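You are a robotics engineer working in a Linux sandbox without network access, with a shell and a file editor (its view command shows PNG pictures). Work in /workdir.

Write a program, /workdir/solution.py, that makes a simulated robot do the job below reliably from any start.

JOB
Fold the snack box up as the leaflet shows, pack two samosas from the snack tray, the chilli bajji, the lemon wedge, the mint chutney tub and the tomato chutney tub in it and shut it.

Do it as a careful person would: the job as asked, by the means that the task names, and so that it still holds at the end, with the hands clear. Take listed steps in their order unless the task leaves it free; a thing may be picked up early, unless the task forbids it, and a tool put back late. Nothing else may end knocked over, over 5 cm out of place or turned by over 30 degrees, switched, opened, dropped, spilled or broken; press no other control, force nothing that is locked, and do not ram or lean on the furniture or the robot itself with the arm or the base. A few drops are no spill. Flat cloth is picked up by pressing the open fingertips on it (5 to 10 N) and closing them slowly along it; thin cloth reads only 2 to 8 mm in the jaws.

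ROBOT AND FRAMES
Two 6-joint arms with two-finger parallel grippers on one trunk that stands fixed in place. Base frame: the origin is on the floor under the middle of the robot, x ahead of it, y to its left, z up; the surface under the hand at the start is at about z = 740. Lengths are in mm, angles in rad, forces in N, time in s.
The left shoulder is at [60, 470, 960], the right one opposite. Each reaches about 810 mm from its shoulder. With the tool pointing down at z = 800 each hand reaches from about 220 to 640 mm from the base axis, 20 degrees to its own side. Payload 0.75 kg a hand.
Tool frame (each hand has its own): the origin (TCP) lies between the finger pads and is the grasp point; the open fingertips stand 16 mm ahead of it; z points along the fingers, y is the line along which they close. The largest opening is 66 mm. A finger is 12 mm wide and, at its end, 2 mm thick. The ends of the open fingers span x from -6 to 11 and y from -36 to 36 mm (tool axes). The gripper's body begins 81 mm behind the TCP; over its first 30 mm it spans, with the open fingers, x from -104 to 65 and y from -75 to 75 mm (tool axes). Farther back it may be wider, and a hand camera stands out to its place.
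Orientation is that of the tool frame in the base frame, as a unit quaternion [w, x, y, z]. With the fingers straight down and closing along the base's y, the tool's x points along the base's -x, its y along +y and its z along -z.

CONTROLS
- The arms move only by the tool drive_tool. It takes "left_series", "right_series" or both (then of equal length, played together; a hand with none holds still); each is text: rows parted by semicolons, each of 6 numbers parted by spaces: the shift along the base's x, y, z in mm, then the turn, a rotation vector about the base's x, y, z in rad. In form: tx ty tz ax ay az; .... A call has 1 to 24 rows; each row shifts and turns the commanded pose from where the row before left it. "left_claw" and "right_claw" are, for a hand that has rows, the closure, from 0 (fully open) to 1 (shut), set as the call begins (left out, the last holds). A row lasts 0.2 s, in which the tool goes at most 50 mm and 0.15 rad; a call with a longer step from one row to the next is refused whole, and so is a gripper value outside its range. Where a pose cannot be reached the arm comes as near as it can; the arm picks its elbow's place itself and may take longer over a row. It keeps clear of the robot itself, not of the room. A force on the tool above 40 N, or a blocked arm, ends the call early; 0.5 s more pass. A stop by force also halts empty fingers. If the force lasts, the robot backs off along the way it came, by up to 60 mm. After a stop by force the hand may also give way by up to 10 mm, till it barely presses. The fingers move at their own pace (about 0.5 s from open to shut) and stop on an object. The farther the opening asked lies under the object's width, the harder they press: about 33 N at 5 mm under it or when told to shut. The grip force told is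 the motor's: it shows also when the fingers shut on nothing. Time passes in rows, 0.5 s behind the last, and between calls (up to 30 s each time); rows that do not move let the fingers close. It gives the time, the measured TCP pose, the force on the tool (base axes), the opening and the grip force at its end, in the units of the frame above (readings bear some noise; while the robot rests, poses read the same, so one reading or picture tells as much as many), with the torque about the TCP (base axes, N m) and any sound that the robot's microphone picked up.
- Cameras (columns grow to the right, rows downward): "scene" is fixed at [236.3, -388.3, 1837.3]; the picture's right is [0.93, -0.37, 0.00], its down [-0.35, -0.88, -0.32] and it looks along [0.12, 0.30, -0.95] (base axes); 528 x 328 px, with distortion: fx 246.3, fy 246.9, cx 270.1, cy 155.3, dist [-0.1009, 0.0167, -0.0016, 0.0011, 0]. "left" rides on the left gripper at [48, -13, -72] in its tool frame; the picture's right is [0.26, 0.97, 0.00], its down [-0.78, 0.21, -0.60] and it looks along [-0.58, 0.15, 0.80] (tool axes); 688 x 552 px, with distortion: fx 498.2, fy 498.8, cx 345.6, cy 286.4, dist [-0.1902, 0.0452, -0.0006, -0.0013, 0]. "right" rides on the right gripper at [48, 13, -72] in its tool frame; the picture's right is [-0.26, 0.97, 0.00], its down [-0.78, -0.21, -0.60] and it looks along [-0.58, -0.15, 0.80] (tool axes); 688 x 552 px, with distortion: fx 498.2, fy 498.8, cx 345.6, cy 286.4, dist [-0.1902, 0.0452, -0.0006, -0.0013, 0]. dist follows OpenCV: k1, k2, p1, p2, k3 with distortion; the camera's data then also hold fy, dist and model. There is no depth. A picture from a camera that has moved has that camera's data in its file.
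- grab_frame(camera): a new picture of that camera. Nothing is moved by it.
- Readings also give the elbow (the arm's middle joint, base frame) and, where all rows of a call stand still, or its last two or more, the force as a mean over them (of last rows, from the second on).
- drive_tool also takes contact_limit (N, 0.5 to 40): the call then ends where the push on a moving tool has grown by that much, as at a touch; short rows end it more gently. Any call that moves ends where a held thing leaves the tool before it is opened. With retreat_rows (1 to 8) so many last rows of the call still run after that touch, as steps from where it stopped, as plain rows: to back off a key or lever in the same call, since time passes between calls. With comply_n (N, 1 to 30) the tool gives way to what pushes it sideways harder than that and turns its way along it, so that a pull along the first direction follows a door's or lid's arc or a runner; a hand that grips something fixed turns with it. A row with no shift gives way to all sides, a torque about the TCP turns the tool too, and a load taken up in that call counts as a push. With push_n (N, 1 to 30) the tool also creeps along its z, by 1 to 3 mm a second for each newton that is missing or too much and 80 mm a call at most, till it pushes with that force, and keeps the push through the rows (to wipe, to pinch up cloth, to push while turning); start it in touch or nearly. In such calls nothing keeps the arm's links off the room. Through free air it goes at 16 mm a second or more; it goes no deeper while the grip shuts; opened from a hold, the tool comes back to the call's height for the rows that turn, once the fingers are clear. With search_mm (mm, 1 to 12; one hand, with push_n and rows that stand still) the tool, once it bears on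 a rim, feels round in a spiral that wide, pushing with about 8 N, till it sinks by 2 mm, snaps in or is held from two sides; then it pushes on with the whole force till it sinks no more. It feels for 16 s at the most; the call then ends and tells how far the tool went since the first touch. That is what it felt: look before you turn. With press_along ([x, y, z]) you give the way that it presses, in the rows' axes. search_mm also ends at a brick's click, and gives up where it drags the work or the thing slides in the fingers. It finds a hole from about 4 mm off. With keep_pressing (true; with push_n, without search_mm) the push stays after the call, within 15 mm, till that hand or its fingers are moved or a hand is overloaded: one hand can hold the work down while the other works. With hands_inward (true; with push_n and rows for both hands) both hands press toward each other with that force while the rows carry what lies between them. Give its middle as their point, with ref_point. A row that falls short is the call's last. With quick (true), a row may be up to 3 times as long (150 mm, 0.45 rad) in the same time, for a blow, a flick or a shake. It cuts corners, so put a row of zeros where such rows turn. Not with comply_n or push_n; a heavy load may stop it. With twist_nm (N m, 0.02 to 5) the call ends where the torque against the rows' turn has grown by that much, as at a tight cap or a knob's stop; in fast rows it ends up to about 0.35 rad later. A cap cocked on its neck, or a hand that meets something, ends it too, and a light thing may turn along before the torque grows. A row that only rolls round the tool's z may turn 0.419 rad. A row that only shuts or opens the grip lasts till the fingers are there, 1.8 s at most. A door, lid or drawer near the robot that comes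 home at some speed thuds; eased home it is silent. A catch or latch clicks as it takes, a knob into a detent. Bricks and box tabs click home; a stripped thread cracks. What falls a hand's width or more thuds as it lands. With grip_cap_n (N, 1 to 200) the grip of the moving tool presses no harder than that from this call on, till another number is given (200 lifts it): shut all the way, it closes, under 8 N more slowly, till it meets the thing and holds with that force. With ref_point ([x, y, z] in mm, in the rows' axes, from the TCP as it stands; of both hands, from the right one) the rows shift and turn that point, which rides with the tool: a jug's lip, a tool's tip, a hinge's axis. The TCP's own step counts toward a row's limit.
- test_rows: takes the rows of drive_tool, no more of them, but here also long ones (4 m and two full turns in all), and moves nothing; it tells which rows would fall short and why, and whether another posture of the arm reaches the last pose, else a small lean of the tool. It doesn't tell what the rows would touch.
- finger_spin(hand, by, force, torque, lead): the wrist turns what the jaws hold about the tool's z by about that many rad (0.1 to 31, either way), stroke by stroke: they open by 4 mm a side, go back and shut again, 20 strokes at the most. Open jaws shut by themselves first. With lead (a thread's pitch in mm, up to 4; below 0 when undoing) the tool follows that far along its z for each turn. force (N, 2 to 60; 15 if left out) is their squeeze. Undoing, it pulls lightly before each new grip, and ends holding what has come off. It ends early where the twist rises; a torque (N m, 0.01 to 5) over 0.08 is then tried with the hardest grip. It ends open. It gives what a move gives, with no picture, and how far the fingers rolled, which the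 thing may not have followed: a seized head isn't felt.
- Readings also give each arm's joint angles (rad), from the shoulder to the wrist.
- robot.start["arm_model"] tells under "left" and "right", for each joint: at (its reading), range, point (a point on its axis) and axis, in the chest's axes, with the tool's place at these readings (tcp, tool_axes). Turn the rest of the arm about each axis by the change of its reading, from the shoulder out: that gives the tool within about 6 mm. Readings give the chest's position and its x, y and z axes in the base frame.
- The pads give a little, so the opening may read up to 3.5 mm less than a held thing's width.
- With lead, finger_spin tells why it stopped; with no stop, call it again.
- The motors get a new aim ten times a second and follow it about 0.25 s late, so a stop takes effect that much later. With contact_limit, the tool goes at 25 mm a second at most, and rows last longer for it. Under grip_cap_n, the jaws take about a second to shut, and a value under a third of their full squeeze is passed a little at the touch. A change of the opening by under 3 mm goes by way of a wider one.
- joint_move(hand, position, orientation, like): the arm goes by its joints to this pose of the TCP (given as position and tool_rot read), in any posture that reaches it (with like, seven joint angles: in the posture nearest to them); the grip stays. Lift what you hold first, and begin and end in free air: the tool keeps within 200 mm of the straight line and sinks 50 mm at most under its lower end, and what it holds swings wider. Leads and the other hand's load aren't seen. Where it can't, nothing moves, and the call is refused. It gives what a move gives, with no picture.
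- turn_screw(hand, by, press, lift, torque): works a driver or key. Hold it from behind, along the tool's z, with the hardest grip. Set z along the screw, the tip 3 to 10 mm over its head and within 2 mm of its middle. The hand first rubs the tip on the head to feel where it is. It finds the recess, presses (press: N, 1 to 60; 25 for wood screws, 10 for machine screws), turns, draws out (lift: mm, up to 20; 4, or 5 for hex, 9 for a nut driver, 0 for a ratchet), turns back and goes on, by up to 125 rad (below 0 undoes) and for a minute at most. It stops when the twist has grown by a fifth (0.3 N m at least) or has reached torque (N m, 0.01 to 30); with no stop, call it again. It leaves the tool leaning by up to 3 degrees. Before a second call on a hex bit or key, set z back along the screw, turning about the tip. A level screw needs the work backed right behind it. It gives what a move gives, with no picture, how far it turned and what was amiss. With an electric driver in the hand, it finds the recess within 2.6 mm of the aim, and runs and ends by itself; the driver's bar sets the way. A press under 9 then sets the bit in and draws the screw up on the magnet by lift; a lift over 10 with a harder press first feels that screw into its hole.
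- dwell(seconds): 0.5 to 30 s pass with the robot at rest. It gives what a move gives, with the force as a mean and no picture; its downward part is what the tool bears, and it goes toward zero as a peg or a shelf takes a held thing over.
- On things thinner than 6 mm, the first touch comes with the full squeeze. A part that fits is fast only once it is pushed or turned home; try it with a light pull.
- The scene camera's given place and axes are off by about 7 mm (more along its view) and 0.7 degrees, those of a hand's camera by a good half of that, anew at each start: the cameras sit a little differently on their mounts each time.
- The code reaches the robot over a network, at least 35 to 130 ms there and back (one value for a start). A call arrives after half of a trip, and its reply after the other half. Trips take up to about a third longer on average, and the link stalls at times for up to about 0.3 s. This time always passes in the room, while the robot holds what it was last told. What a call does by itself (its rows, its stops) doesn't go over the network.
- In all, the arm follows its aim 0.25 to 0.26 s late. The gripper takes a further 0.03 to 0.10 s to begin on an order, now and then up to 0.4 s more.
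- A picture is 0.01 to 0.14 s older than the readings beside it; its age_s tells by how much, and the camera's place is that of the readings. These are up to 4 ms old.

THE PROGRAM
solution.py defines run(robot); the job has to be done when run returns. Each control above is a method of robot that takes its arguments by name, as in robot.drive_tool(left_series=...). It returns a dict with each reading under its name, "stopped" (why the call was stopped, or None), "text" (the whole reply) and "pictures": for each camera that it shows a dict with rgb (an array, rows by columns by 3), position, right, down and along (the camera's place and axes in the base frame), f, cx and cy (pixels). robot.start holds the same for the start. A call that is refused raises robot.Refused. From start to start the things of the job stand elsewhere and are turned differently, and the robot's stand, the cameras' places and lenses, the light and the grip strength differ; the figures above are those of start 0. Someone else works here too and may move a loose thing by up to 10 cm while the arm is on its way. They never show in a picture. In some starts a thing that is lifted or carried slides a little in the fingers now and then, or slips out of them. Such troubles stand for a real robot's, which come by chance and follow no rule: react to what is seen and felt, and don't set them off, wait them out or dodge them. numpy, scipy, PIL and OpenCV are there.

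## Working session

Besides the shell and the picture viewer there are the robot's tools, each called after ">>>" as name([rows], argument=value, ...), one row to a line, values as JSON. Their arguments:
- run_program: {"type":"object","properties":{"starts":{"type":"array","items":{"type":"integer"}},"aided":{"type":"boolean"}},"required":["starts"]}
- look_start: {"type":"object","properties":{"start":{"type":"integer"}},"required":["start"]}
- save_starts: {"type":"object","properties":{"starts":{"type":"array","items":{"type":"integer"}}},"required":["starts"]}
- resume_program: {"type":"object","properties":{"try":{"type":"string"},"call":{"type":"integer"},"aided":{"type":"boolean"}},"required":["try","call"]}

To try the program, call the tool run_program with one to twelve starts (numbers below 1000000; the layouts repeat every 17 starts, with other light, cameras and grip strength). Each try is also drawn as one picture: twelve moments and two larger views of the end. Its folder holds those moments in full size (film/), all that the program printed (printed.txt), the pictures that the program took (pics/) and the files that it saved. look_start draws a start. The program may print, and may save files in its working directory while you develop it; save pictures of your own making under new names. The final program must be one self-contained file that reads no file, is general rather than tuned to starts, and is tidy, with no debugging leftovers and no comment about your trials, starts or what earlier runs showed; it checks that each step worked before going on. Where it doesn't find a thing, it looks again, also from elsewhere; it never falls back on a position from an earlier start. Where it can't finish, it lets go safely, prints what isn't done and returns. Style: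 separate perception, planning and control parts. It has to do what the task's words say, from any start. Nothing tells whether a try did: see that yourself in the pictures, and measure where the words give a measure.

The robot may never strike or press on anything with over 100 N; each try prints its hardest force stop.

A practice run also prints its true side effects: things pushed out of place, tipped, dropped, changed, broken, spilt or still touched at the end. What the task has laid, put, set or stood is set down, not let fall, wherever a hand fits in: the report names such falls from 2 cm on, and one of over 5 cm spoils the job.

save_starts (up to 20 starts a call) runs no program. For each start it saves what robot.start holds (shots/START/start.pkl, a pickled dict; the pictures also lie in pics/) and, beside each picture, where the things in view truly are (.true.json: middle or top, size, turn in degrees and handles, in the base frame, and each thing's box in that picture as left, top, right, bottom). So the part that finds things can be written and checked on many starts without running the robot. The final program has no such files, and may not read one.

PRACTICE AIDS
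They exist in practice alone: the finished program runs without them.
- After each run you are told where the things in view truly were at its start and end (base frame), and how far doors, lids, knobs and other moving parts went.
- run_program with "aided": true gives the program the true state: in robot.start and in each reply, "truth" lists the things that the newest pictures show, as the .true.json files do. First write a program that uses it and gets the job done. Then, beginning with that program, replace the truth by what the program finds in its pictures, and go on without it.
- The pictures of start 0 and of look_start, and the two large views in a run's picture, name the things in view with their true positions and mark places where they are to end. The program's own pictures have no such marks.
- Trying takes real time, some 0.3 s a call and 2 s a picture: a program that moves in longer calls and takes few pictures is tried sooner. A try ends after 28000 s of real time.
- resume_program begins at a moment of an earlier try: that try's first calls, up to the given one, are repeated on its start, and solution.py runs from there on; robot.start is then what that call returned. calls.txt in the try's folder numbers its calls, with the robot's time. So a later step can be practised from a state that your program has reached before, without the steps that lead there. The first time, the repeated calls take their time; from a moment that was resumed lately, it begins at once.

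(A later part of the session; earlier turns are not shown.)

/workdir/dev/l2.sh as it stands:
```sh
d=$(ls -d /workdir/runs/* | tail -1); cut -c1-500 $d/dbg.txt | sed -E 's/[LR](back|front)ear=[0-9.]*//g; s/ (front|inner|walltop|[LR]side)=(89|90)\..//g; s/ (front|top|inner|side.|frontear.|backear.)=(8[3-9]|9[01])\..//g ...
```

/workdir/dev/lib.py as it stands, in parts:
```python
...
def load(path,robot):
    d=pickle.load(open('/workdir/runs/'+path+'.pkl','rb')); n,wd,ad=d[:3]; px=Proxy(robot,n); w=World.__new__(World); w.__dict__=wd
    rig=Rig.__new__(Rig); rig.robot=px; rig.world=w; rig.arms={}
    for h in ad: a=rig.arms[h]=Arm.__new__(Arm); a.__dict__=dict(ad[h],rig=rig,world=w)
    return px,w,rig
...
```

```bash
cd /workdir; for r in 018 020 022 024 025; do echo "=== $r"; cut -c1-400 runs/${r}_start8/dbg.txt | sed -E 's/turn \[[^]]*\]//; s/\.0([],])/\1/g; s/  +/ /g; s/(side.=[0-9.]*) .*\| box/\1 box/' | cut -c1-150 | head -44; done | head -130
```

```text
=== 018
[20] [33.4 53.18 72.29 44.52 31.35 94.85]
[23] hold l tip [ 26. -112.5 6.5] err [ 1. -0.5 0.6] F [-4.7 -4.2 22.5] w 0.0
[26] s0 box [422, 31, 742] 177.0 tilt 0 | 
[27] down r tip [ -0.2 148.5 0.9] err [-0.2 0.5 0.4] F [-10.4 4.8 3.6] w 66.0
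[28] in r tip [ -0.3 143.7 1.2] err [-0.3 -0.3 1.2] F [-4.8 7.2 5.5] w 66.0
[28] checkpoint in
[29] lift5 r tip [ -0.4 142.4 22. ] err [-0.4 -1.6 -0. ] F [-0.6 6. -5.5] w 66.0
[30] s1 box [422, 31, 750] 177.0 tilt 5 | Rside=1.0 Lside=4.8 front=0.5 back=1.5
[31] lift10 r tip [ -0.6 139.9 42.4] err [-0.6 -1.4 -0.5] F [ 0.1 6.6 -4.3] w 66.0
[32] s2 box [423, 31, 758] 177.0 tilt 10 | Rside=2.2 Lside=9.6 front=1.2 back=3.0
[33] lift20 r tip [ -0.4 129.5 81.1] err [-0.4 -0.9 -2.5] F [-9.9 11.1 0.4] w 66.0
[34] s3 box [427, 31, 772] 177.0 tilt 19 | Rside=3.9 Lside=18.6 front=2.2 back=5.4
[35] lift30 r tip [-10.4 90.1 117.8] err [-10.4 -22.4 -3.9] F [-13.4 9.2 0.1] w 66.0
[36] s4 box [421, 31, 744] 177.0 tilt 1 | Lside=1.4 front=0.2 Rside=0.7 Lbackear=0.2
[39] u0 box [421, 31, 744] 177.0 tilt 1 | Lside=1.4 Rside=0.7 front=0.2 Rfrontear=-0.2 Lbackear=0.2
[40] u1 box [421, 31, 744] 177.0 tilt 1 | Lside=1.4 Rside=0.7 front=0.2 Rfrontear=-0.2 Lbackear=0.2
[42] u2 box [420, 33, 741] 177.0 tilt 0 | Rside=0.7 Lside=3.4 front=0.2 Lbackear=0.2
[44] u3 box [420, 33, 741] 177.0 tilt 0 | Rside=0.7 Lside=3.4 front=0.2 Lbackear=0.2
[44] checkpoint far
=== 020
[30] lift20 r tip [ -0.3 128.2 85.1] err [-0.3 -2.2 1.5] ex [-1.4 -7.7 -2. ] w 66.0 sq 0.1
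[31] s1 box [428, 32, 774] 177.0 tilt 20 | Rside=4.5 Lside=19.5 front=2.3
[32] lift37 r tip [-19.6 57.1 142.5] err [-19.6 -39.2 -3.8] ex [-0.3 0.9 -0.5] w 66.0 sq 0.0
[33] s2 box [422, 32, 745] 177.0 tilt 2 | Lside=2.4 front=0.4 Lbackear=0.2 Rside=0.4 back=0.4
[35] t0 box [422, 32, 745] 177.0 tilt 2 | Lside=2.4 Rside=0.4 front=0.4 Rfrontear=-0.4 Lbackear=0.2
[37] t1 box [422, 32, 745] 177.0 tilt 2 | Lside=2.4 Rside=0.4 front=0.4 Rfrontear=-0.4 Lbackear=0.2
[37] checkpoint up
[37] 16.080436556433924 [ 1.46 0.99 1.48 -1.55 0.97 0.91] [ 1.17 0.67 1.26 -0.07 0.94 -0.35] [[ 0.18 -0.46 0.87]
 [-0.98 0.02 0.22]
 [-0.12 -0.89 -0.44]]
[38] ! right hand out of reach, approached as far as the arm can: row 11 (row 11: the arm would meet the robot's body; short by 9.0 mm and 0.052 rad)
=== 022
[39] out r tip [-45. 152.1 3.2] err [-0. 0.7 0.4] ex [ 0.4 -0.4 -0.3] w 66.0 sq 0.1
[40] a0 box [422, 32, 745] 177.0 tilt 2 | Rside=0.4 Lside=2.4 Rbackear=-0.3 front=0.4 back=0.4 Lbackear=0.2
[41] under r tip [-46.5 140.8 0.6] err [-1.5 -0.6 -0.9] ex [ 0. -1.7 1.4] w 66.0 sq 0.0
[42] a1 box [421, 32, 745] 177.0 tilt 2 | Lside=2.1 Rside=0.4 Rbackear=-0.3 front=0.4 back=0.3 Lbackear=0.2
[43] top r tip [-46.1 76.9 125.3] err [-1.1 -1.9 2. ] ex [ 0.6 -1.9 0.6] w 66.0 sq 0.2
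[44] a2 box [440, 31, 798] 177.0 tilt 36 | Lside=35.7 Rside=3.4 Rbackear=-0.3 Lfrontear=0.2 front=3.3 back=11.0 Lbackear=0.2
[46] a3 box [430, 31, 782] 177.0 tilt 25 | Lside=24.7 Rside=3.0 Rbackear=-0.3 Lfrontear=0.2 front=3.3 back=6.3 Lbackear=0.2
[48] fork r tip [-45.9 88.4 84. ] err [-0.9 -1.3 0.7] ex [-1.9 1. 0.6] w 12.4 sq 0.0
[49] a4 box [430, 31, 782] 177.0 tilt 25 | Rside=3.1 Lside=25.0 Rbackear=-0.3 Lfrontear=0.2 front=3.3 back=6.4 Lbackear=0.2
[53] a5 box [433, 29, 784] 178.0 tilt 22 | Rside=4.3 Rbackear=-0.3 back=1.9 Rfrontear=-0.4 front=1.0 lid=1.2
[53] checkpoint fork
[54] 60 r tip [-46.8 104.4 8.5] err [-1.8 -1.2 0.5] ex [ 1.7 -0.1 -5.9] w 13.3 sq 6.3
[55] b0 box [423, 30, 741] 177.0 tilt 0 | Rside=58.4 Rbackear=-0.3 Rfrontear=-0.4 front=0.8 Lside=15.3
[56] at80 r tip [-46.4 100.8 11.5] err [-1.4 -2.1 0.8] ex [-0. 0.9 -2.9] w 13.0 sq 5.6
[57] b1 box [423, 30, 741] 177.0 tilt 0 | Rside=78.5 Rbackear=-0.3 Rfrontear=-0.4 front=0.8 Lside=15.3
[60] c1 box [426, 30, 742] 177.0 tilt 0 | Rside=40.8 Rbackear=-0.3 Rfrontear=-0.4 front=0.7 Lside=15.2
[61] ! stopped in row 1 (right hand): the held thing left the tool; the commanded pose is now the measured one
=== 024
[56] look left 056 [109 107] err [-0.9 0.2] 0.1 | side+=67.7 box [386, 30, 741] 177.0 tilt 0 | Rside=68.9 Rbackear=-0.3 Rfrontear=-0.4 front=0.7 Lfron
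[56] checkpoint f70
[58] hold l tip [ 61.9 -28.7 2.6] err [ 1.9 1.3 -1.3] ex [ -0.1 0.3 -18.8] w 0.1 sq 25.6
[60] end r tip [-46.6 48.8 34.7] err [-1.6 2. -1.2] ex [-0.3 -3.3 -1. ] w 66.0 sq 0.5
[61] p0 box [387, 31, 741] 177.0 tilt 0 | front=0.7 Rside=114.4 Rbackear=-0.3 Lfrontear=0.9 Lside=15.1
[63] q0 box [387, 31, 741] 178.0 tilt 0 | Rside=57.9 front=0.7 Rbackear=-0.3 Lfrontear=0.9 Lside=15.1
[64] end r tip [-46.5 35.6 29.1] err [-1.5 0.8 3.4] ex [ 4.3 -4.4 -8.7] w 66.0 sq 0.0
[65] p1 box [387, 31, 741] 178.0 tilt 0 | front=0.5 Rside=137.7 Rbackear=-5.6 Lfrontear=0.9 Lside=15.1
[67] q1 box [387, 31, 741] 178.0 tilt 0 | Rside=71.3 front=0.5 Rbackear=-1.1 Lfrontear=0.9 Lside=15.1
[68] end r tip [-46.5 34.6 29.7] err [-1.5 -0.1 3.9] ex [ 2.7 -3.5 -8. ] w 66.0 sq 0.0
[69] p2 box [387, 31, 741] 178.0 tilt 0 | front=0.5 Rside=137.7 Rbackear=-5.4 Lfrontear=0.9 Lside=15.1
[72] q2 box [387, 32, 741] 178.0 tilt 0 | Rside=83.4 front=0.5 Rbackear=-0.8 Lfrontear=0.8 Lside=15.0
[73] end r tip [-43.9 33.8 25.6] err [1.1 3.7 8.1] ex [ 6.3 -5.4 -14. ] w 66.0 sq 0.0
[74] p3 box [387, 32, 741] 178.0 tilt 0 | front=0.5 Rside=143.0 Rbackear=-16.6 Lfrontear=0.8 Lside=15.0
[76] q3 box [387, 32, 741] 178.0 tilt 0 | Rside=84.2 front=0.5 Rbackear=-6.3 Lfrontear=0.8 Lside=15.0
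[81] look right 081 [95 79] err [-1.4 0.6] -0.7 | side+=83.5 box [388, 31, 742] 178.0 tilt 0 | Rbackear=-6.3 Rside=84.1 Lbackear=0.2 Lside=15.0 Rfront
[81] checkpoint near
=== 025
[82] left {'name': 'side-', 'along': -45, 'lead': 0, 'slant': np.float64(0.5585053606381855), 'flip': 1, 'width': np.float64(48.30000000000001), 'gap'
[85] hold r tip [-31.3 0.6 2.8] err [-1.3 0.6 -1.1] ex [ 0.4 0.2 -17.5] w 0.0 sq 25.9
[87] in l tip [ 43.8 -113.8 11.3] err [-1.2 1. -0.2] ex [ 0.1 -0.4 -0.8] w 65.7 sq 0.0
[88] a0 box [388, 30, 741] 178.0 tilt 0 | Lside=14.2 Lfrontear=0.8 Rside=84.1 Rbackear=-6.3 front=0.4 Lbackear=0.2
[89] 201.5
[89] end l tip [ 44.9 -41.4 35.5] err [-0.1 -0.3 4.6] ex [-2.9 0.4 -7.8] w 66.0 sq 1.3
[90] p0 box [386, 30, 741] 178.0 tilt 0 | Lside=129.5 Lfrontear=0.4 back=0.2 Rside=84.1 Lbackear=0.2 Rbackear=-6.3
[91] 203.7
[92] q0 box [386, 30, 741] 178.0 tilt 0 | Lside=65.2 Lfrontear=0.4 back=0.2 Rside=84.1 Rbackear=-6.3 Lbackear=0.2
[93] 206.6
[93] end l tip [ 47. -43.4 31.2] err [ 2. -2.3 0.2] ex [ 0.6 4.3 -3.8] w 65.9 sq 1.0
[94] p1 box [386, 30, 741] 178.0 tilt 0 | Lfrontear=0.2 Lside=131.2 back=0.2 Rside=84.1 Rbackear=-6.3
[95] 208.8
[96] q1 box [386, 30, 741] 178.0 tilt 0 | Lside=69.2 back=0.2 Rside=84.1 Rbackear=-6.3
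[97] 211.6
[97] end l tip [ 46.7 -43. 31.1] err [ 1.7 -1.8 0.1] ex [-0.1 3.6 -3. ] w 66.2 sq 1.3
[98] p2 box [386, 30, 741] 178.0 tilt 0 | Lside=132.4 back=0.2 Rside=84.1 Rbackear=-6.3
[99] 213.8
[100] q2 box [386, 30, 741] 178.0 tilt 0 | Lside=71.8 back=0.2 Rside=84.1 Rbackear=-6.3
[101] 216.7
[101] end l tip [ 46.6 -42. 30.6] err [ 1.6 -0.9 -0.4] ex [-0.1 3.3 -3.7] w 66.2 sq 1.2
[102] p3 box [386, 30, 741] 178.0 tilt 0 | Lside=134.0 back=0.2 Rside=84.1 Lbackear=-0.2 Rbackear=-6.3
[104] 224.4
[105] q3 box [386, 30, 741] 178.0 tilt 0 | Lside=78.9 back=0.2 Rside=84.1 Rbackear=-6.3 Lbackear=-0.2
[106] 227.2
[106] end l tip [ 46.1 -41.2 30.6] err [ 1.1 -0.1 -0.4] ex [ 0.4 3.5 -3.8] w 65.9 sq 1.2
[107] p4 box [386, 30, 741] 178.0 tilt 0 | Lfrontear=-0.2 Lside=134.3 back=0.2 Rside=84.1 Lbackear=-0.3 Rbackear=-6.3
[109] 245.0
[110] q4 box [385, 30, 741] 178.0 tilt 0 | Lside=79.9 Lfrontear=-0.3 back=0.2 Rside=84.1 Rbackear=-6.2 Lbackear=-0.3
[111] 247.8
[111] end l tip [ 46.6 -40.9 31.1] err [1.6 0.3 0.1] ex [-0.3 2.8 -5.3] w 66.1 sq 1.3
[112] p5 box [385, 30, 741] 178.0 tilt 0 | Lfrontear=-0.3 Lside=134.3 back=0.2 Rside=84.1 Lbackear=-0.3 Rbackear=-6.2
[114] 280.6
[115] q5 box [385, 30, 741] 178.0 tilt 0 | Lside=80.0 Lfrontear=-0.6 back=0.2 Rside=84.0 Rbackear=-6.2 Lbackear=-0.6
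[116] 283.4
[116] end l tip [ 46. -40.8 30.2] err [ 1. 0.3 -0.7] ex [ 0.8 3.8 -3.4] w 66.2 sq 1.3
[117] p6 box [385, 30, 741] 178.0 tilt 0 | Lfrontear=-0.6 Lside=134.4 back=0.2 Rside=84.0 Lbackear=-0.6 Rbackear=-6.2
[120] 347.0
[121] q6 box [384, 30, 741] 179.0 tilt 0 | Lside=80.0 Lfrontear=-0.6 back=0.2 Rside=84.0 Rbackear=-6.1 Lbackear=-0.6
[128] look left 128 [118 117] err [ 0.4 -2.1] 0.5 | side+=82.3 box [385, 30, 741] 178.0 tilt 0 | Rfrontear=-6.1 Lfrontear=-0.6 Rside=84.0 Lside=80.0 l
[128] checkpoint far
```

```bash
cd /workdir; for r in 029 030 031 032 033; do echo "=== $r"; [ $r = 031 ] && tail -n +3 runs/031_start8/solution.py; cut -c1-500 runs/${r}_start8/dbg.txt | sed -E 's/turn \[[^]]*\]//; s/\.0([],])/\1/g; s/[LR]backear=[-0-9.]*//g; s/ (back|lid)=-?0\..//g; s/box \[([0-9]*), ([0-9]*), [0-9]*\] ([0-9]*).0 tilt/\1,\2 t/; s/frontear/e/g; s/side/s/g; s/walltop/top/; s/  +/ /g' | grep -v checkpoint | cut -c1-125 | head -26; done
```

```text
=== 029
[178] (90, 7, 6) l tip [53.5 2.3 90.9] err [-3.2 2.3 -0.9] ex [0.4 1.3 1.5] w 65.9 sq 0.5
[179] a5 386,29 t 0 | inner=6.0 top=6.9 front=89.4 Re=89.5 Le=89.7 Rs=81.4
[180] (93, 20, 12) l tip [35.1 2.4 83.7] err [-5.1 2.4 -0.5] ex [-0.5 3.2 -0.6] w 65.9 sq 0.2
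[181] a6 386,29 t 0 | inner=12.6 top=17.6 front=94.3 Re=124.4 Le=109.4 Rs=80.6
[182] (93, 42, 11) l tip [24.4 2.7 74.3] err [-4.6 2.7 0. ] ex [-0.6 1.1 -3.7] w 65.9 sq 0.5
[183] a7 386,29 t 0 | inner=12.9 top=37.0 front=94.6 Re=125.9 Le=112.2 Rs=80.1
[184] (84, 50, 11) l tip [36.8 2.1 71.2] err [-0.3 2.1 -3.5] ex [-0.5 -0.3 -4. ] w 65.9 sq 1.1
[185] a8 386,29 t 0 | inner=8.9 top=34.1 front=92.5 Re=103.9 Rs=80.1 Ls=76.7
[186] (85, 70, 11) l tip [35.4 -0.5 63.1] err [ 6.2 -0.5 1.3] ex [-1.1 -1.2 -8.7] w 65.9 sq 0.3
[187] a9 386,29 t 0 | inner=10.9 top=46.5 front=93.3 Re=109.1 Ls=77.6 Rs=80.0
[188] (87, 90, 11) l tip [32.3 -0.9 55.6] err [ 6.7 -0.9 9.1] ex [ -4.3 -4.6 -17.7] w 65.9 sq 0.3
[189] a10 386,29 t 0 | inner=13.9 top=61.9 front=93.1 Re=111.7 Ls=81.7 Rs=81.7
[190] (87, 92, 22) l tip [32.1 -1. 54. ] err [ 4.9 -1. 15.2] ex [ -4.7 -7.1 -26.5] w 65.9 sq 0.6
[191] a11 386,29 t 0 | inner=14.1 top=66.2 front=92.5 Re=112.6 Ls=83.1 Rs=83.2
[192] (87, 92, 40) l tip [32.3 -1. 53.1] err [ 0.2 -1. 23.7] ex [ -5.5 -8. -30.8] w 65.9 sq 0.4
[193] a12 386,29 t 0 | inner=14.4 top=69.1 front=92.2 Re=113.1 Ls=84.3 Rs=84.3
[197] c 386,29 t 0 | inner=1.5 top=47.7 front=52.1 Le=84.6 Re=85.5 Rs=84.4
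[199] (84, 72, 42) l tip [103.9 0.6 72. ] err [-1.1 0.6 -0. ] ex [0.3 0.8 0. ] w 41.8 sq 0.0
[200] b0 386,29 t 0 | inner=2.0 top=56.6 front=76.7 Re=87.4 Rs=83.9 Ls=79.7
[201] (63, 58, 42) l tip [83.8 0.6 59.1] err [-0.2 0.6 1.1] ex [ 0.4 0.2 -3.5] w 41.8 sq 0.1
[202] b1 386,29 t 0 | top=69.0 inner=6.2 front=90.2 Re=98.0 Rs=84.8 Ls=83.3
[203] (61, 44, 42) l tip [85.3 0.8 46.3] err [3.3 0.8 2.3] ex [ 1.1 -1.1 -9. ] w 42.1 sq 0.4
[204] b2 386,29 t 0 | top=93.2 inner=9.5 front=86.7 Re=91.7 Rs=89.8 Ls=91.0
[205] (64, 33, 42) l tip [85.6 0.5 43. ] err [ 0.6 0.5 10. ] ex [ -1.3 -4.8 -20.2] w 41.5 sq 0.0
[206] b3 386,29 t 0 | top=94.3 inner=14.1 front=86.6 Re=90.6 Rs=90.1 Ls=91.7
[207] (71, 25, 42) l tip [86.1 0.3 40.9] err [-5.9 0.3 15.9] ex [ -2. -6.8 -25.9] w 41.6 sq 0.1
=== 030
[200] (84, 76, 52) l tip [82.4 1.4 75.9] err [-1.6 1.4 -0.1] ex [-0.6 -0.4 -0.9] w 51.9 sq 0.0
[201] b0 386,29 t 0 | inner=1.8 top=56.1 front=75.0 Re=87.2 Le=86.1 
[202] (57, 62, 52) l tip [58.8 0.9 61.7] err [ 1.7 0.9 -0.3] ex [-0.4 -0.2 -3. ] w 51.9 sq 0.1
[203] b1 386,29 t 0 | top=66.6 inner=5.3 front=90.8 Re=98.9 Le=104.2 
[204] (54, 50, 52) l tip [57.8 0.8 49.5] err [ 3.8 0.8 -0.5] ex [ 0.9 -0.3 -6.1] w 51.9 sq 0.4
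[205] b2 386,29 t 0 | top=84.9 inner=8.9 front=89.1 Re=95.9 Le=102.6 
[206] (55, 38, 52) l tip [59.5 0.5 40.1] err [4.3 0.5 2.1] ex [ -0.9 -1.7 -15.9] w 51.5 sq 0.0
[207] b3 386,29 t 0 | top=94.1 inner=16.3 front=88.5 Re=91.5 Le=97.1 
[208] (61, 27, 46) l tip [64.7 0.4 24.7] err [ 3.7 0.4 -2.3] ex [ 1.1 -0.9 -8.6] w 45.9 sq 1.2
[209] b4 386,29 t 0 | top=97.6 front=88.9 inner=42.7 Le=90.3 Re=90.6 
[210] (67, 20, 36) l tip [67.8 0.7 19.4] err [ 0.8 0.7 -0.6] ex [ 3. 0.1 -4.4] w 36.1 sq 0.8
[211] b5 386,29 t 0 | inner=52.2 top=97.1 front=88.6 Re=89.6 Le=89.5 
[212] (74, 15, 28) l tip [70.6 0.4 18. ] err [-2.9 0.4 3.1] ex [ 3.4 -0.4 -3.9] w 28.9 sq 0.7
[213] b6 386,29 t 0 | inner=57.4 top=97.4 front=88.6 Le=89.5 Re=89.5 
[214] (82, 14, 20) l tip [73.4 0.4 18.3] err [-7.1 0.4 4.6] ex [ 3.9 -0.4 -0.2] w 23.0 sq 18.3
[215] b7 386,29 t 0 | inner=67.2 top=91.4 front=90.5 Le=90.2 Re=90.0 
[216] (86.5, 14, 15) l tip [77.6 0. 21.7] err [-7.4 0. 8.1] ex [ 1.3 -0.8 -3.8] w 18.1 sq 18.5
[217] b8 386,29 t 1 | inner=89.1 top=77.0 front=90.6 Le=92.0 Re=92.0 
[218] (86.5, 14, 14) l tip [84.8 -0.9 20.8] err [-3.3 -0.9 6.5] ex [ 0.6 -0.2 -5.3] w 10.8 sq 30.6
[219] b9 387,29 t 0 | inner=110.3 top=69.7 front=90.5 Le=90.0 Re=90.0 
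[220] (86.5, 12, 14) l tip [84.6 -1. 20.6] err [-3.4 -1. 8.3] ex [ -0. -0.8 -17.4] w 10.9 sq 30.6
[221] b10 387,29 t 0 | inner=110.1 top=69.9 front=90.5 Le=90.0 Re=90.0 
[225] d 387,29 t 0 | top=69.6 inner=108.7 front=89.8 Re=89.6 Le=89.6 
=== 031
    job,px,w=jload('030_start8/front',robot); L,R=job.arms['left'],job.arms['right']
    for n,a in zip(['front','top','inner','side+','side-','front ear+','front ear-'],[90,70,109,89,89,90,90]): w.assume(n,rad(a),rad(1))
    w.loosen('box',[3,3,.02]); job.look(L)
    B=w.box(); Rb=B[:3,:3]
    f=min((1,-1),key=lambda f:np.linalg.norm(rotvec(Rb@oriented(-EZ,f*EX)@L.pose()[:3,:3].T)))
    P=lambda x,z: B@placed(vec(x,0,z),oriented(-EZ,f*EX))
    L.follow([P(91.5,62)],60,claw=0); L.learn(); snap(px,L,'a')
    for F in (5,10,15,20,26):
        L.follow([P(91.5,51)],30,push=-F*EZ); where(px,L,'F%d'%F); snap(px,L,'b%d'%F); px.log([(k,v) for k,v in px.last.items() if 'sound' in k])
    px.dwell(seconds=5); job.let_go(L); snap(px,L,'c'); px.dwell(seconds=20); job.look_at(L,apply(B,[80,0,20]),rad(90),200); jdump('front',job)
[226] look left 226 [4 0] err [1. 0.5] 1.5 | front=90.0 top=70.0 inner=109.0 s+=89.0 e+=90.0 backear+=-6.0 s-=89.0 e-=89.9 | 
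[228] a 387,29 t 0 | top=69.6 inner=108.6 front=89.8 Re=89.6 Rs=89.2
[229] F5 l tip [93.4 1.5 48.8] err [ 1.9 1.5 -2.2] ex [ 0.2 0. -2.9] w 0.1 sq 25.8
[230] b5 387,29 t 0 | top=69.6 inner=108.5 front=89.8 Re=89.6 Rs=89.2
[230] []
[231] F10 l tip [93.4 1.5 48.6] err [ 1.9 1.5 -2.4] ex [ 0.2 0.4 -7.4] w 0.1 sq 25.9
[232] b10 387,29 t 0 | top=69.7 inner=108.4 front=89.7 Re=89.6 Rs=89.1
[232] []
[233] F15 l tip [93.4 1.5 48.6] err [ 1.9 1.5 -2.4] ex [ 0.2 0.4 -12.4] w 0.1 sq 25.4
[234] b15 387,29 t 0 | top=69.7 inner=108.4 front=89.7 Re=89.6 Rs=89.1
[234] []
[235] F20 l tip [93.4 1.5 48.4] err [ 1.9 1.5 -2.6] ex [ 0.2 0.4 -17.2] w 0.1 sq 25.4
[236] b20 387,29 t 0 | top=69.8 inner=108.3 front=89.7 Re=89.6 Rs=89.1
[236] []
[237] F26 l tip [93.3 1.7 48.2] err [ 1.8 1.7 -2.8] ex [ 0.4 0.5 -22.9] w 0.1 sq 25.7
[238] b26 387,29 t 0 | top=69.8 inner=108.2 front=89.7 Re=89.6 Rs=89.1
[238] []
[241] c 387,29 t 0 | top=69.8 inner=107.8 front=89.7 Re=89.6 Rs=88.9
[244] look left 244 [26 16] err [ 1.4 -0.3] 1.4 | front=90.0 top=69.9 inner=108.9 s+=89.2 e+=90.0 backear+=-6.0 s-=88.9 e-=89
=== 032
[247] a 387,29 t 0 | top=69.9 inner=106.5 front=89.6 Re=89.6 Rs=88.3
[250] F0 l tip [81.6 2.5 15.8] err [-5.4 2.5 0.8] ex [ 1.8 -0.5 0.1] w 36.0 sq 1.8
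[251] b0 387,29 t 0 | front=89.6 inner=106.4 top=70.0 Re=89.6 Rs=88.3
[252] F3 l tip [82.1 2.6 15.3] err [-4.9 2.6 0.3] ex [5.3 0.2 0.1] w 36.7 sq 3.5
[253] b3 387,29 t 0 | front=89.6 inner=106.4 top=70.0 Re=89.6 Rs=88.3
[254] F6 l tip [82.5 2.5 15.1] err [-4.5 2.5 0.1] ex [ 8.2 0.5 -1. ] w 37.2 sq 4.6
[255] b6 387,29 t 0 | front=89.6 inner=106.4 top=70.0 Re=89.6 Rs=88.3
[256] F9 l tip [83.2 2.8 14.8] err [-3.8 2.8 -0.2] ex [10.7 0.2 -2.4] w 38.3 sq 7.5
[257] b9 387,29 t 0 | front=89.6 inner=106.8 top=70.0 Re=89.6 Rs=88.3
[258] F12 l tip [84.1 2.5 14.9] err [-2.9 2.5 -0.1] ex [13.2 0.1 -4. ] w 38.1 sq 7.5
[259] b12 387,29 t 0 | front=89.7 inner=107.5 top=70.0 Re=89.6 Rs=88.3
[260] F15 l tip [86.3 2.7 14.7] err [-0.7 2.7 -0.3] ex [14.1 -1.1 -7.1] w 39.1 sq 9.7
[261] b15 387,29 t 0 | front=89.9 inner=108.1 top=72.1 Re=89.6 Rs=88.4
[262] F18 l tip [87.3 3.1 14.5] err [ 0.3 3.1 -0.5] ex [16.6 -1.4 -8.5] w 39.4 sq 12.0
[263] b18 386,30 t 0 | front=89.8 inner=107.1 top=73.1 Re=89.6 Rs=88.5
[265] c 386,30 t 0 | front=89.7 inner=105.5 top=74.8 Re=89.6 Rs=88.5
[267] d 386,31 t 0 | front=89.6 inner=103.7 top=75.2 Re=89.6 Rs=88.5
[270] e 386,30 t 0 | top=76.0 inner=102.9 front=89.6 Re=89.6 Rs=88.5
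=== 033
[276] a 386,31 t 0 | top=76.3 inner=102.6 front=89.6 Re=89.6 Rs=88.6
[277] ! heard: click, click
[277] F5 l tip [90.2 1.7 51.1] err [1.2 1.7 1.1] ex [-0.7 -0.9 -6.5] w 0.0 sq 24.0
[278] b5 386,31 t 0 | top=81.0 inner=98.1 front=90.0 Re=90.1 Rs=88.8
[278] []
[279] F10 l tip [90.4 1.7 51.1] err [1.4 1.7 1.1] ex [ -0.7 -0.8 -11.5] w 0.0 sq 24.5
[280] b10 386,31 t 0 | top=81.5 inner=97.6 front=89.5 Re=89.6 Rs=88.8
[280] []
[281] F15 l tip [90.5 1.8 51. ] err [1.5 1.8 1. ] ex [ -0.6 -0.9 -16.5] w 0.0 sq 23.6
[282] b15 386,31 t 0 | top=81.5 inner=97.6 front=89.5 Re=89.6 Rs=88.8
[282] []
[283] F20 l tip [90.6 1.7 50.7] err [1.6 1.7 0.7] ex [ -0.5 -0.6 -21. ] w 0.0 sq 24.8
[284] b20 386,31 t 0 | top=82.6 inner=96.5 front=89.5 Re=89.6 Rs=88.8
[284] []
[285] F26 l tip [90.3 1.5 50.1] err [1.3 1.5 0.1] ex [ 0.2 0.1 -25.8] w 0.0 sq 24.1
[286] b26 386,31 t 0 | top=87.3 front=89.4 inner=91.9 Re=89.6 Rs=89.0
[286] []
[288] b99 386,31 t 0 | top=90.1 front=89.4 inner=89.0 Re=89.6 Rs=89.2
[290] c 386,31 t 0 | top=90.2 front=89.4 inner=89.0 Re=89.6 Rs=89.2
[293] look left 293 [27 19] err [-0.8 -0.6] 0.5 | front=90.0 top=70.0 inner=108.9 s+=89.0 e+=90.0 backear+=-6.0 s-=88.8 e-=89
```

```bash
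cd /workdir; python3 - <<'E'
import cv2,numpy as np,json
ims=[]
for k in range(17):
    t=json.load(open('shots/%d/pics/000_left.true.json'%k))['things']
    b=[x['box'] for x in t if 'box' in x and x['name'] in('samosa','chilli bajji','lemon wedge')]
    if len(b)>=3:
        b=np.array(b); c=((b[:,:2].min(0)+b[:,2:].max(0))/2).astype(int); im=cv2.imread('shots/%d/pics/000_left.png'%k); im=cv2.copyMakeBorder(im,200,200,200,200,0)
        i=im[c[1]+200-140:c[1]+200+140,c[0]+200-170:c[0]+200+170].copy(); cv2.putText(i,str(k),(4,16),0,.6,(0,255,255),1); ims.append(i)
print(len(ims)); ims=(ims+[np.zeros_like(ims[0])]*8)[:8]
cv2.imwrite('v/a.png',np.vstack([np.hstack(ims[:4]),np.hstack(ims[4:])]))
for k in range(17):
    T={}
    for c in ('scene','left','right'):
        for x in json.load(open('shots/%d/pics/000_%s.true.json'%(k,c)))['things']:
            if not x['name'].startswith('snack box'): T[x['name'],tuple(x['centre'])]=x
    print(k,' '.join('%s(%d,%d,%d)'%(x['name'][:4] if 'tray' not in x['name'] else 'TRAY',*x['centre'][:2],x['yaw']) for x in T.values() if 'tub' not in x['name']))
print([(x['name'],x['size']) for x in T.values()])
E
```

```text
13
0 samo(375,326,-34) samo(430,365,26) chil(450,465,56) lemo(500,437,66) TRAY(438,395,-34)
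1 samo(437,501,178) samo(504,510,118) chil(371,423,-152) lemo(340,472,-142) TRAY(415,479,118)
2 samo(589,349,-73) samo(558,410,-133) chil(684,313,-43) lemo(648,268,-33)
3 samo(325,375,-99) samo(324,443,-159) chil(395,302,-69) lemo(343,276,-59) TRAY(344,352,-159)
4 samo(682,363,165) samo(749,357,105) chil(601,301,-165) lemo(581,356,-155)
5 samo(574,366,87) samo(581,299,27) chil(497,433,117) lemo(546,463,127) TRAY(552,388,27)
6 samo(391,365,-40) samo(333,399,-100) chil(490,386,-10) lemo(485,329,0) TRAY(421,369,-100)
7 samo(406,247,-28) samo(456,292,32) chil(467,393,62) lemo(519,370,72) TRAY(462,322,-28)
8 samo(569,425,92) samo(505,446,152) chil(412,405,-178) lemo(405,462,-168)
9 samo(375,367,-128) samo(406,426,172) chil(400,268,-98) lemo(342,271,-88) TRAY(380,337,172)
10 samo(577,458,-146) samo(594,393,-86) chil(678,337,-56) lemo(634,300,-46)
11 samo(528,332,45) samo(499,393,105) chil(405,432,135) lemo(442,476,145) TRAY(472,407,45)
12 samo(465,308,-105) samo(520,270,-45) chil(621,283,-15) lemo(611,227,-5)
13 samo(488,349,163) samo(555,342,103) chil(405,290,-167) lemo(387,345,-157)
14 samo(583,335,161) samo(650,324,101) chil(498,280,-169) lemo(483,336,-159)
15 samo(492,417,162) samo(559,407,102) chil(408,360,-168) lemo(392,415,-158) TRAY(466,402,102)
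16 samo(508,491,-150) samo(519,424,-90) chil(598,361,-60) lemo(551,329,-51) TRAY(541,404,-150)
[('samosa', [57.0, 52.0, 37.0]), ('samosa', [57.0, 52.0, 37.0]), ('chilli bajji', [88.0, 28.0, 25.0]), ('lemon wedge', [56.0, 23.0, 23.0]), ('mint chutney tub', [50.0, 50.0, 31.0]), ('tomato chutney tub', [50.0, 50.0, 31.0]), ('snack tray', [140.0, 270.0, 12.0])]
```

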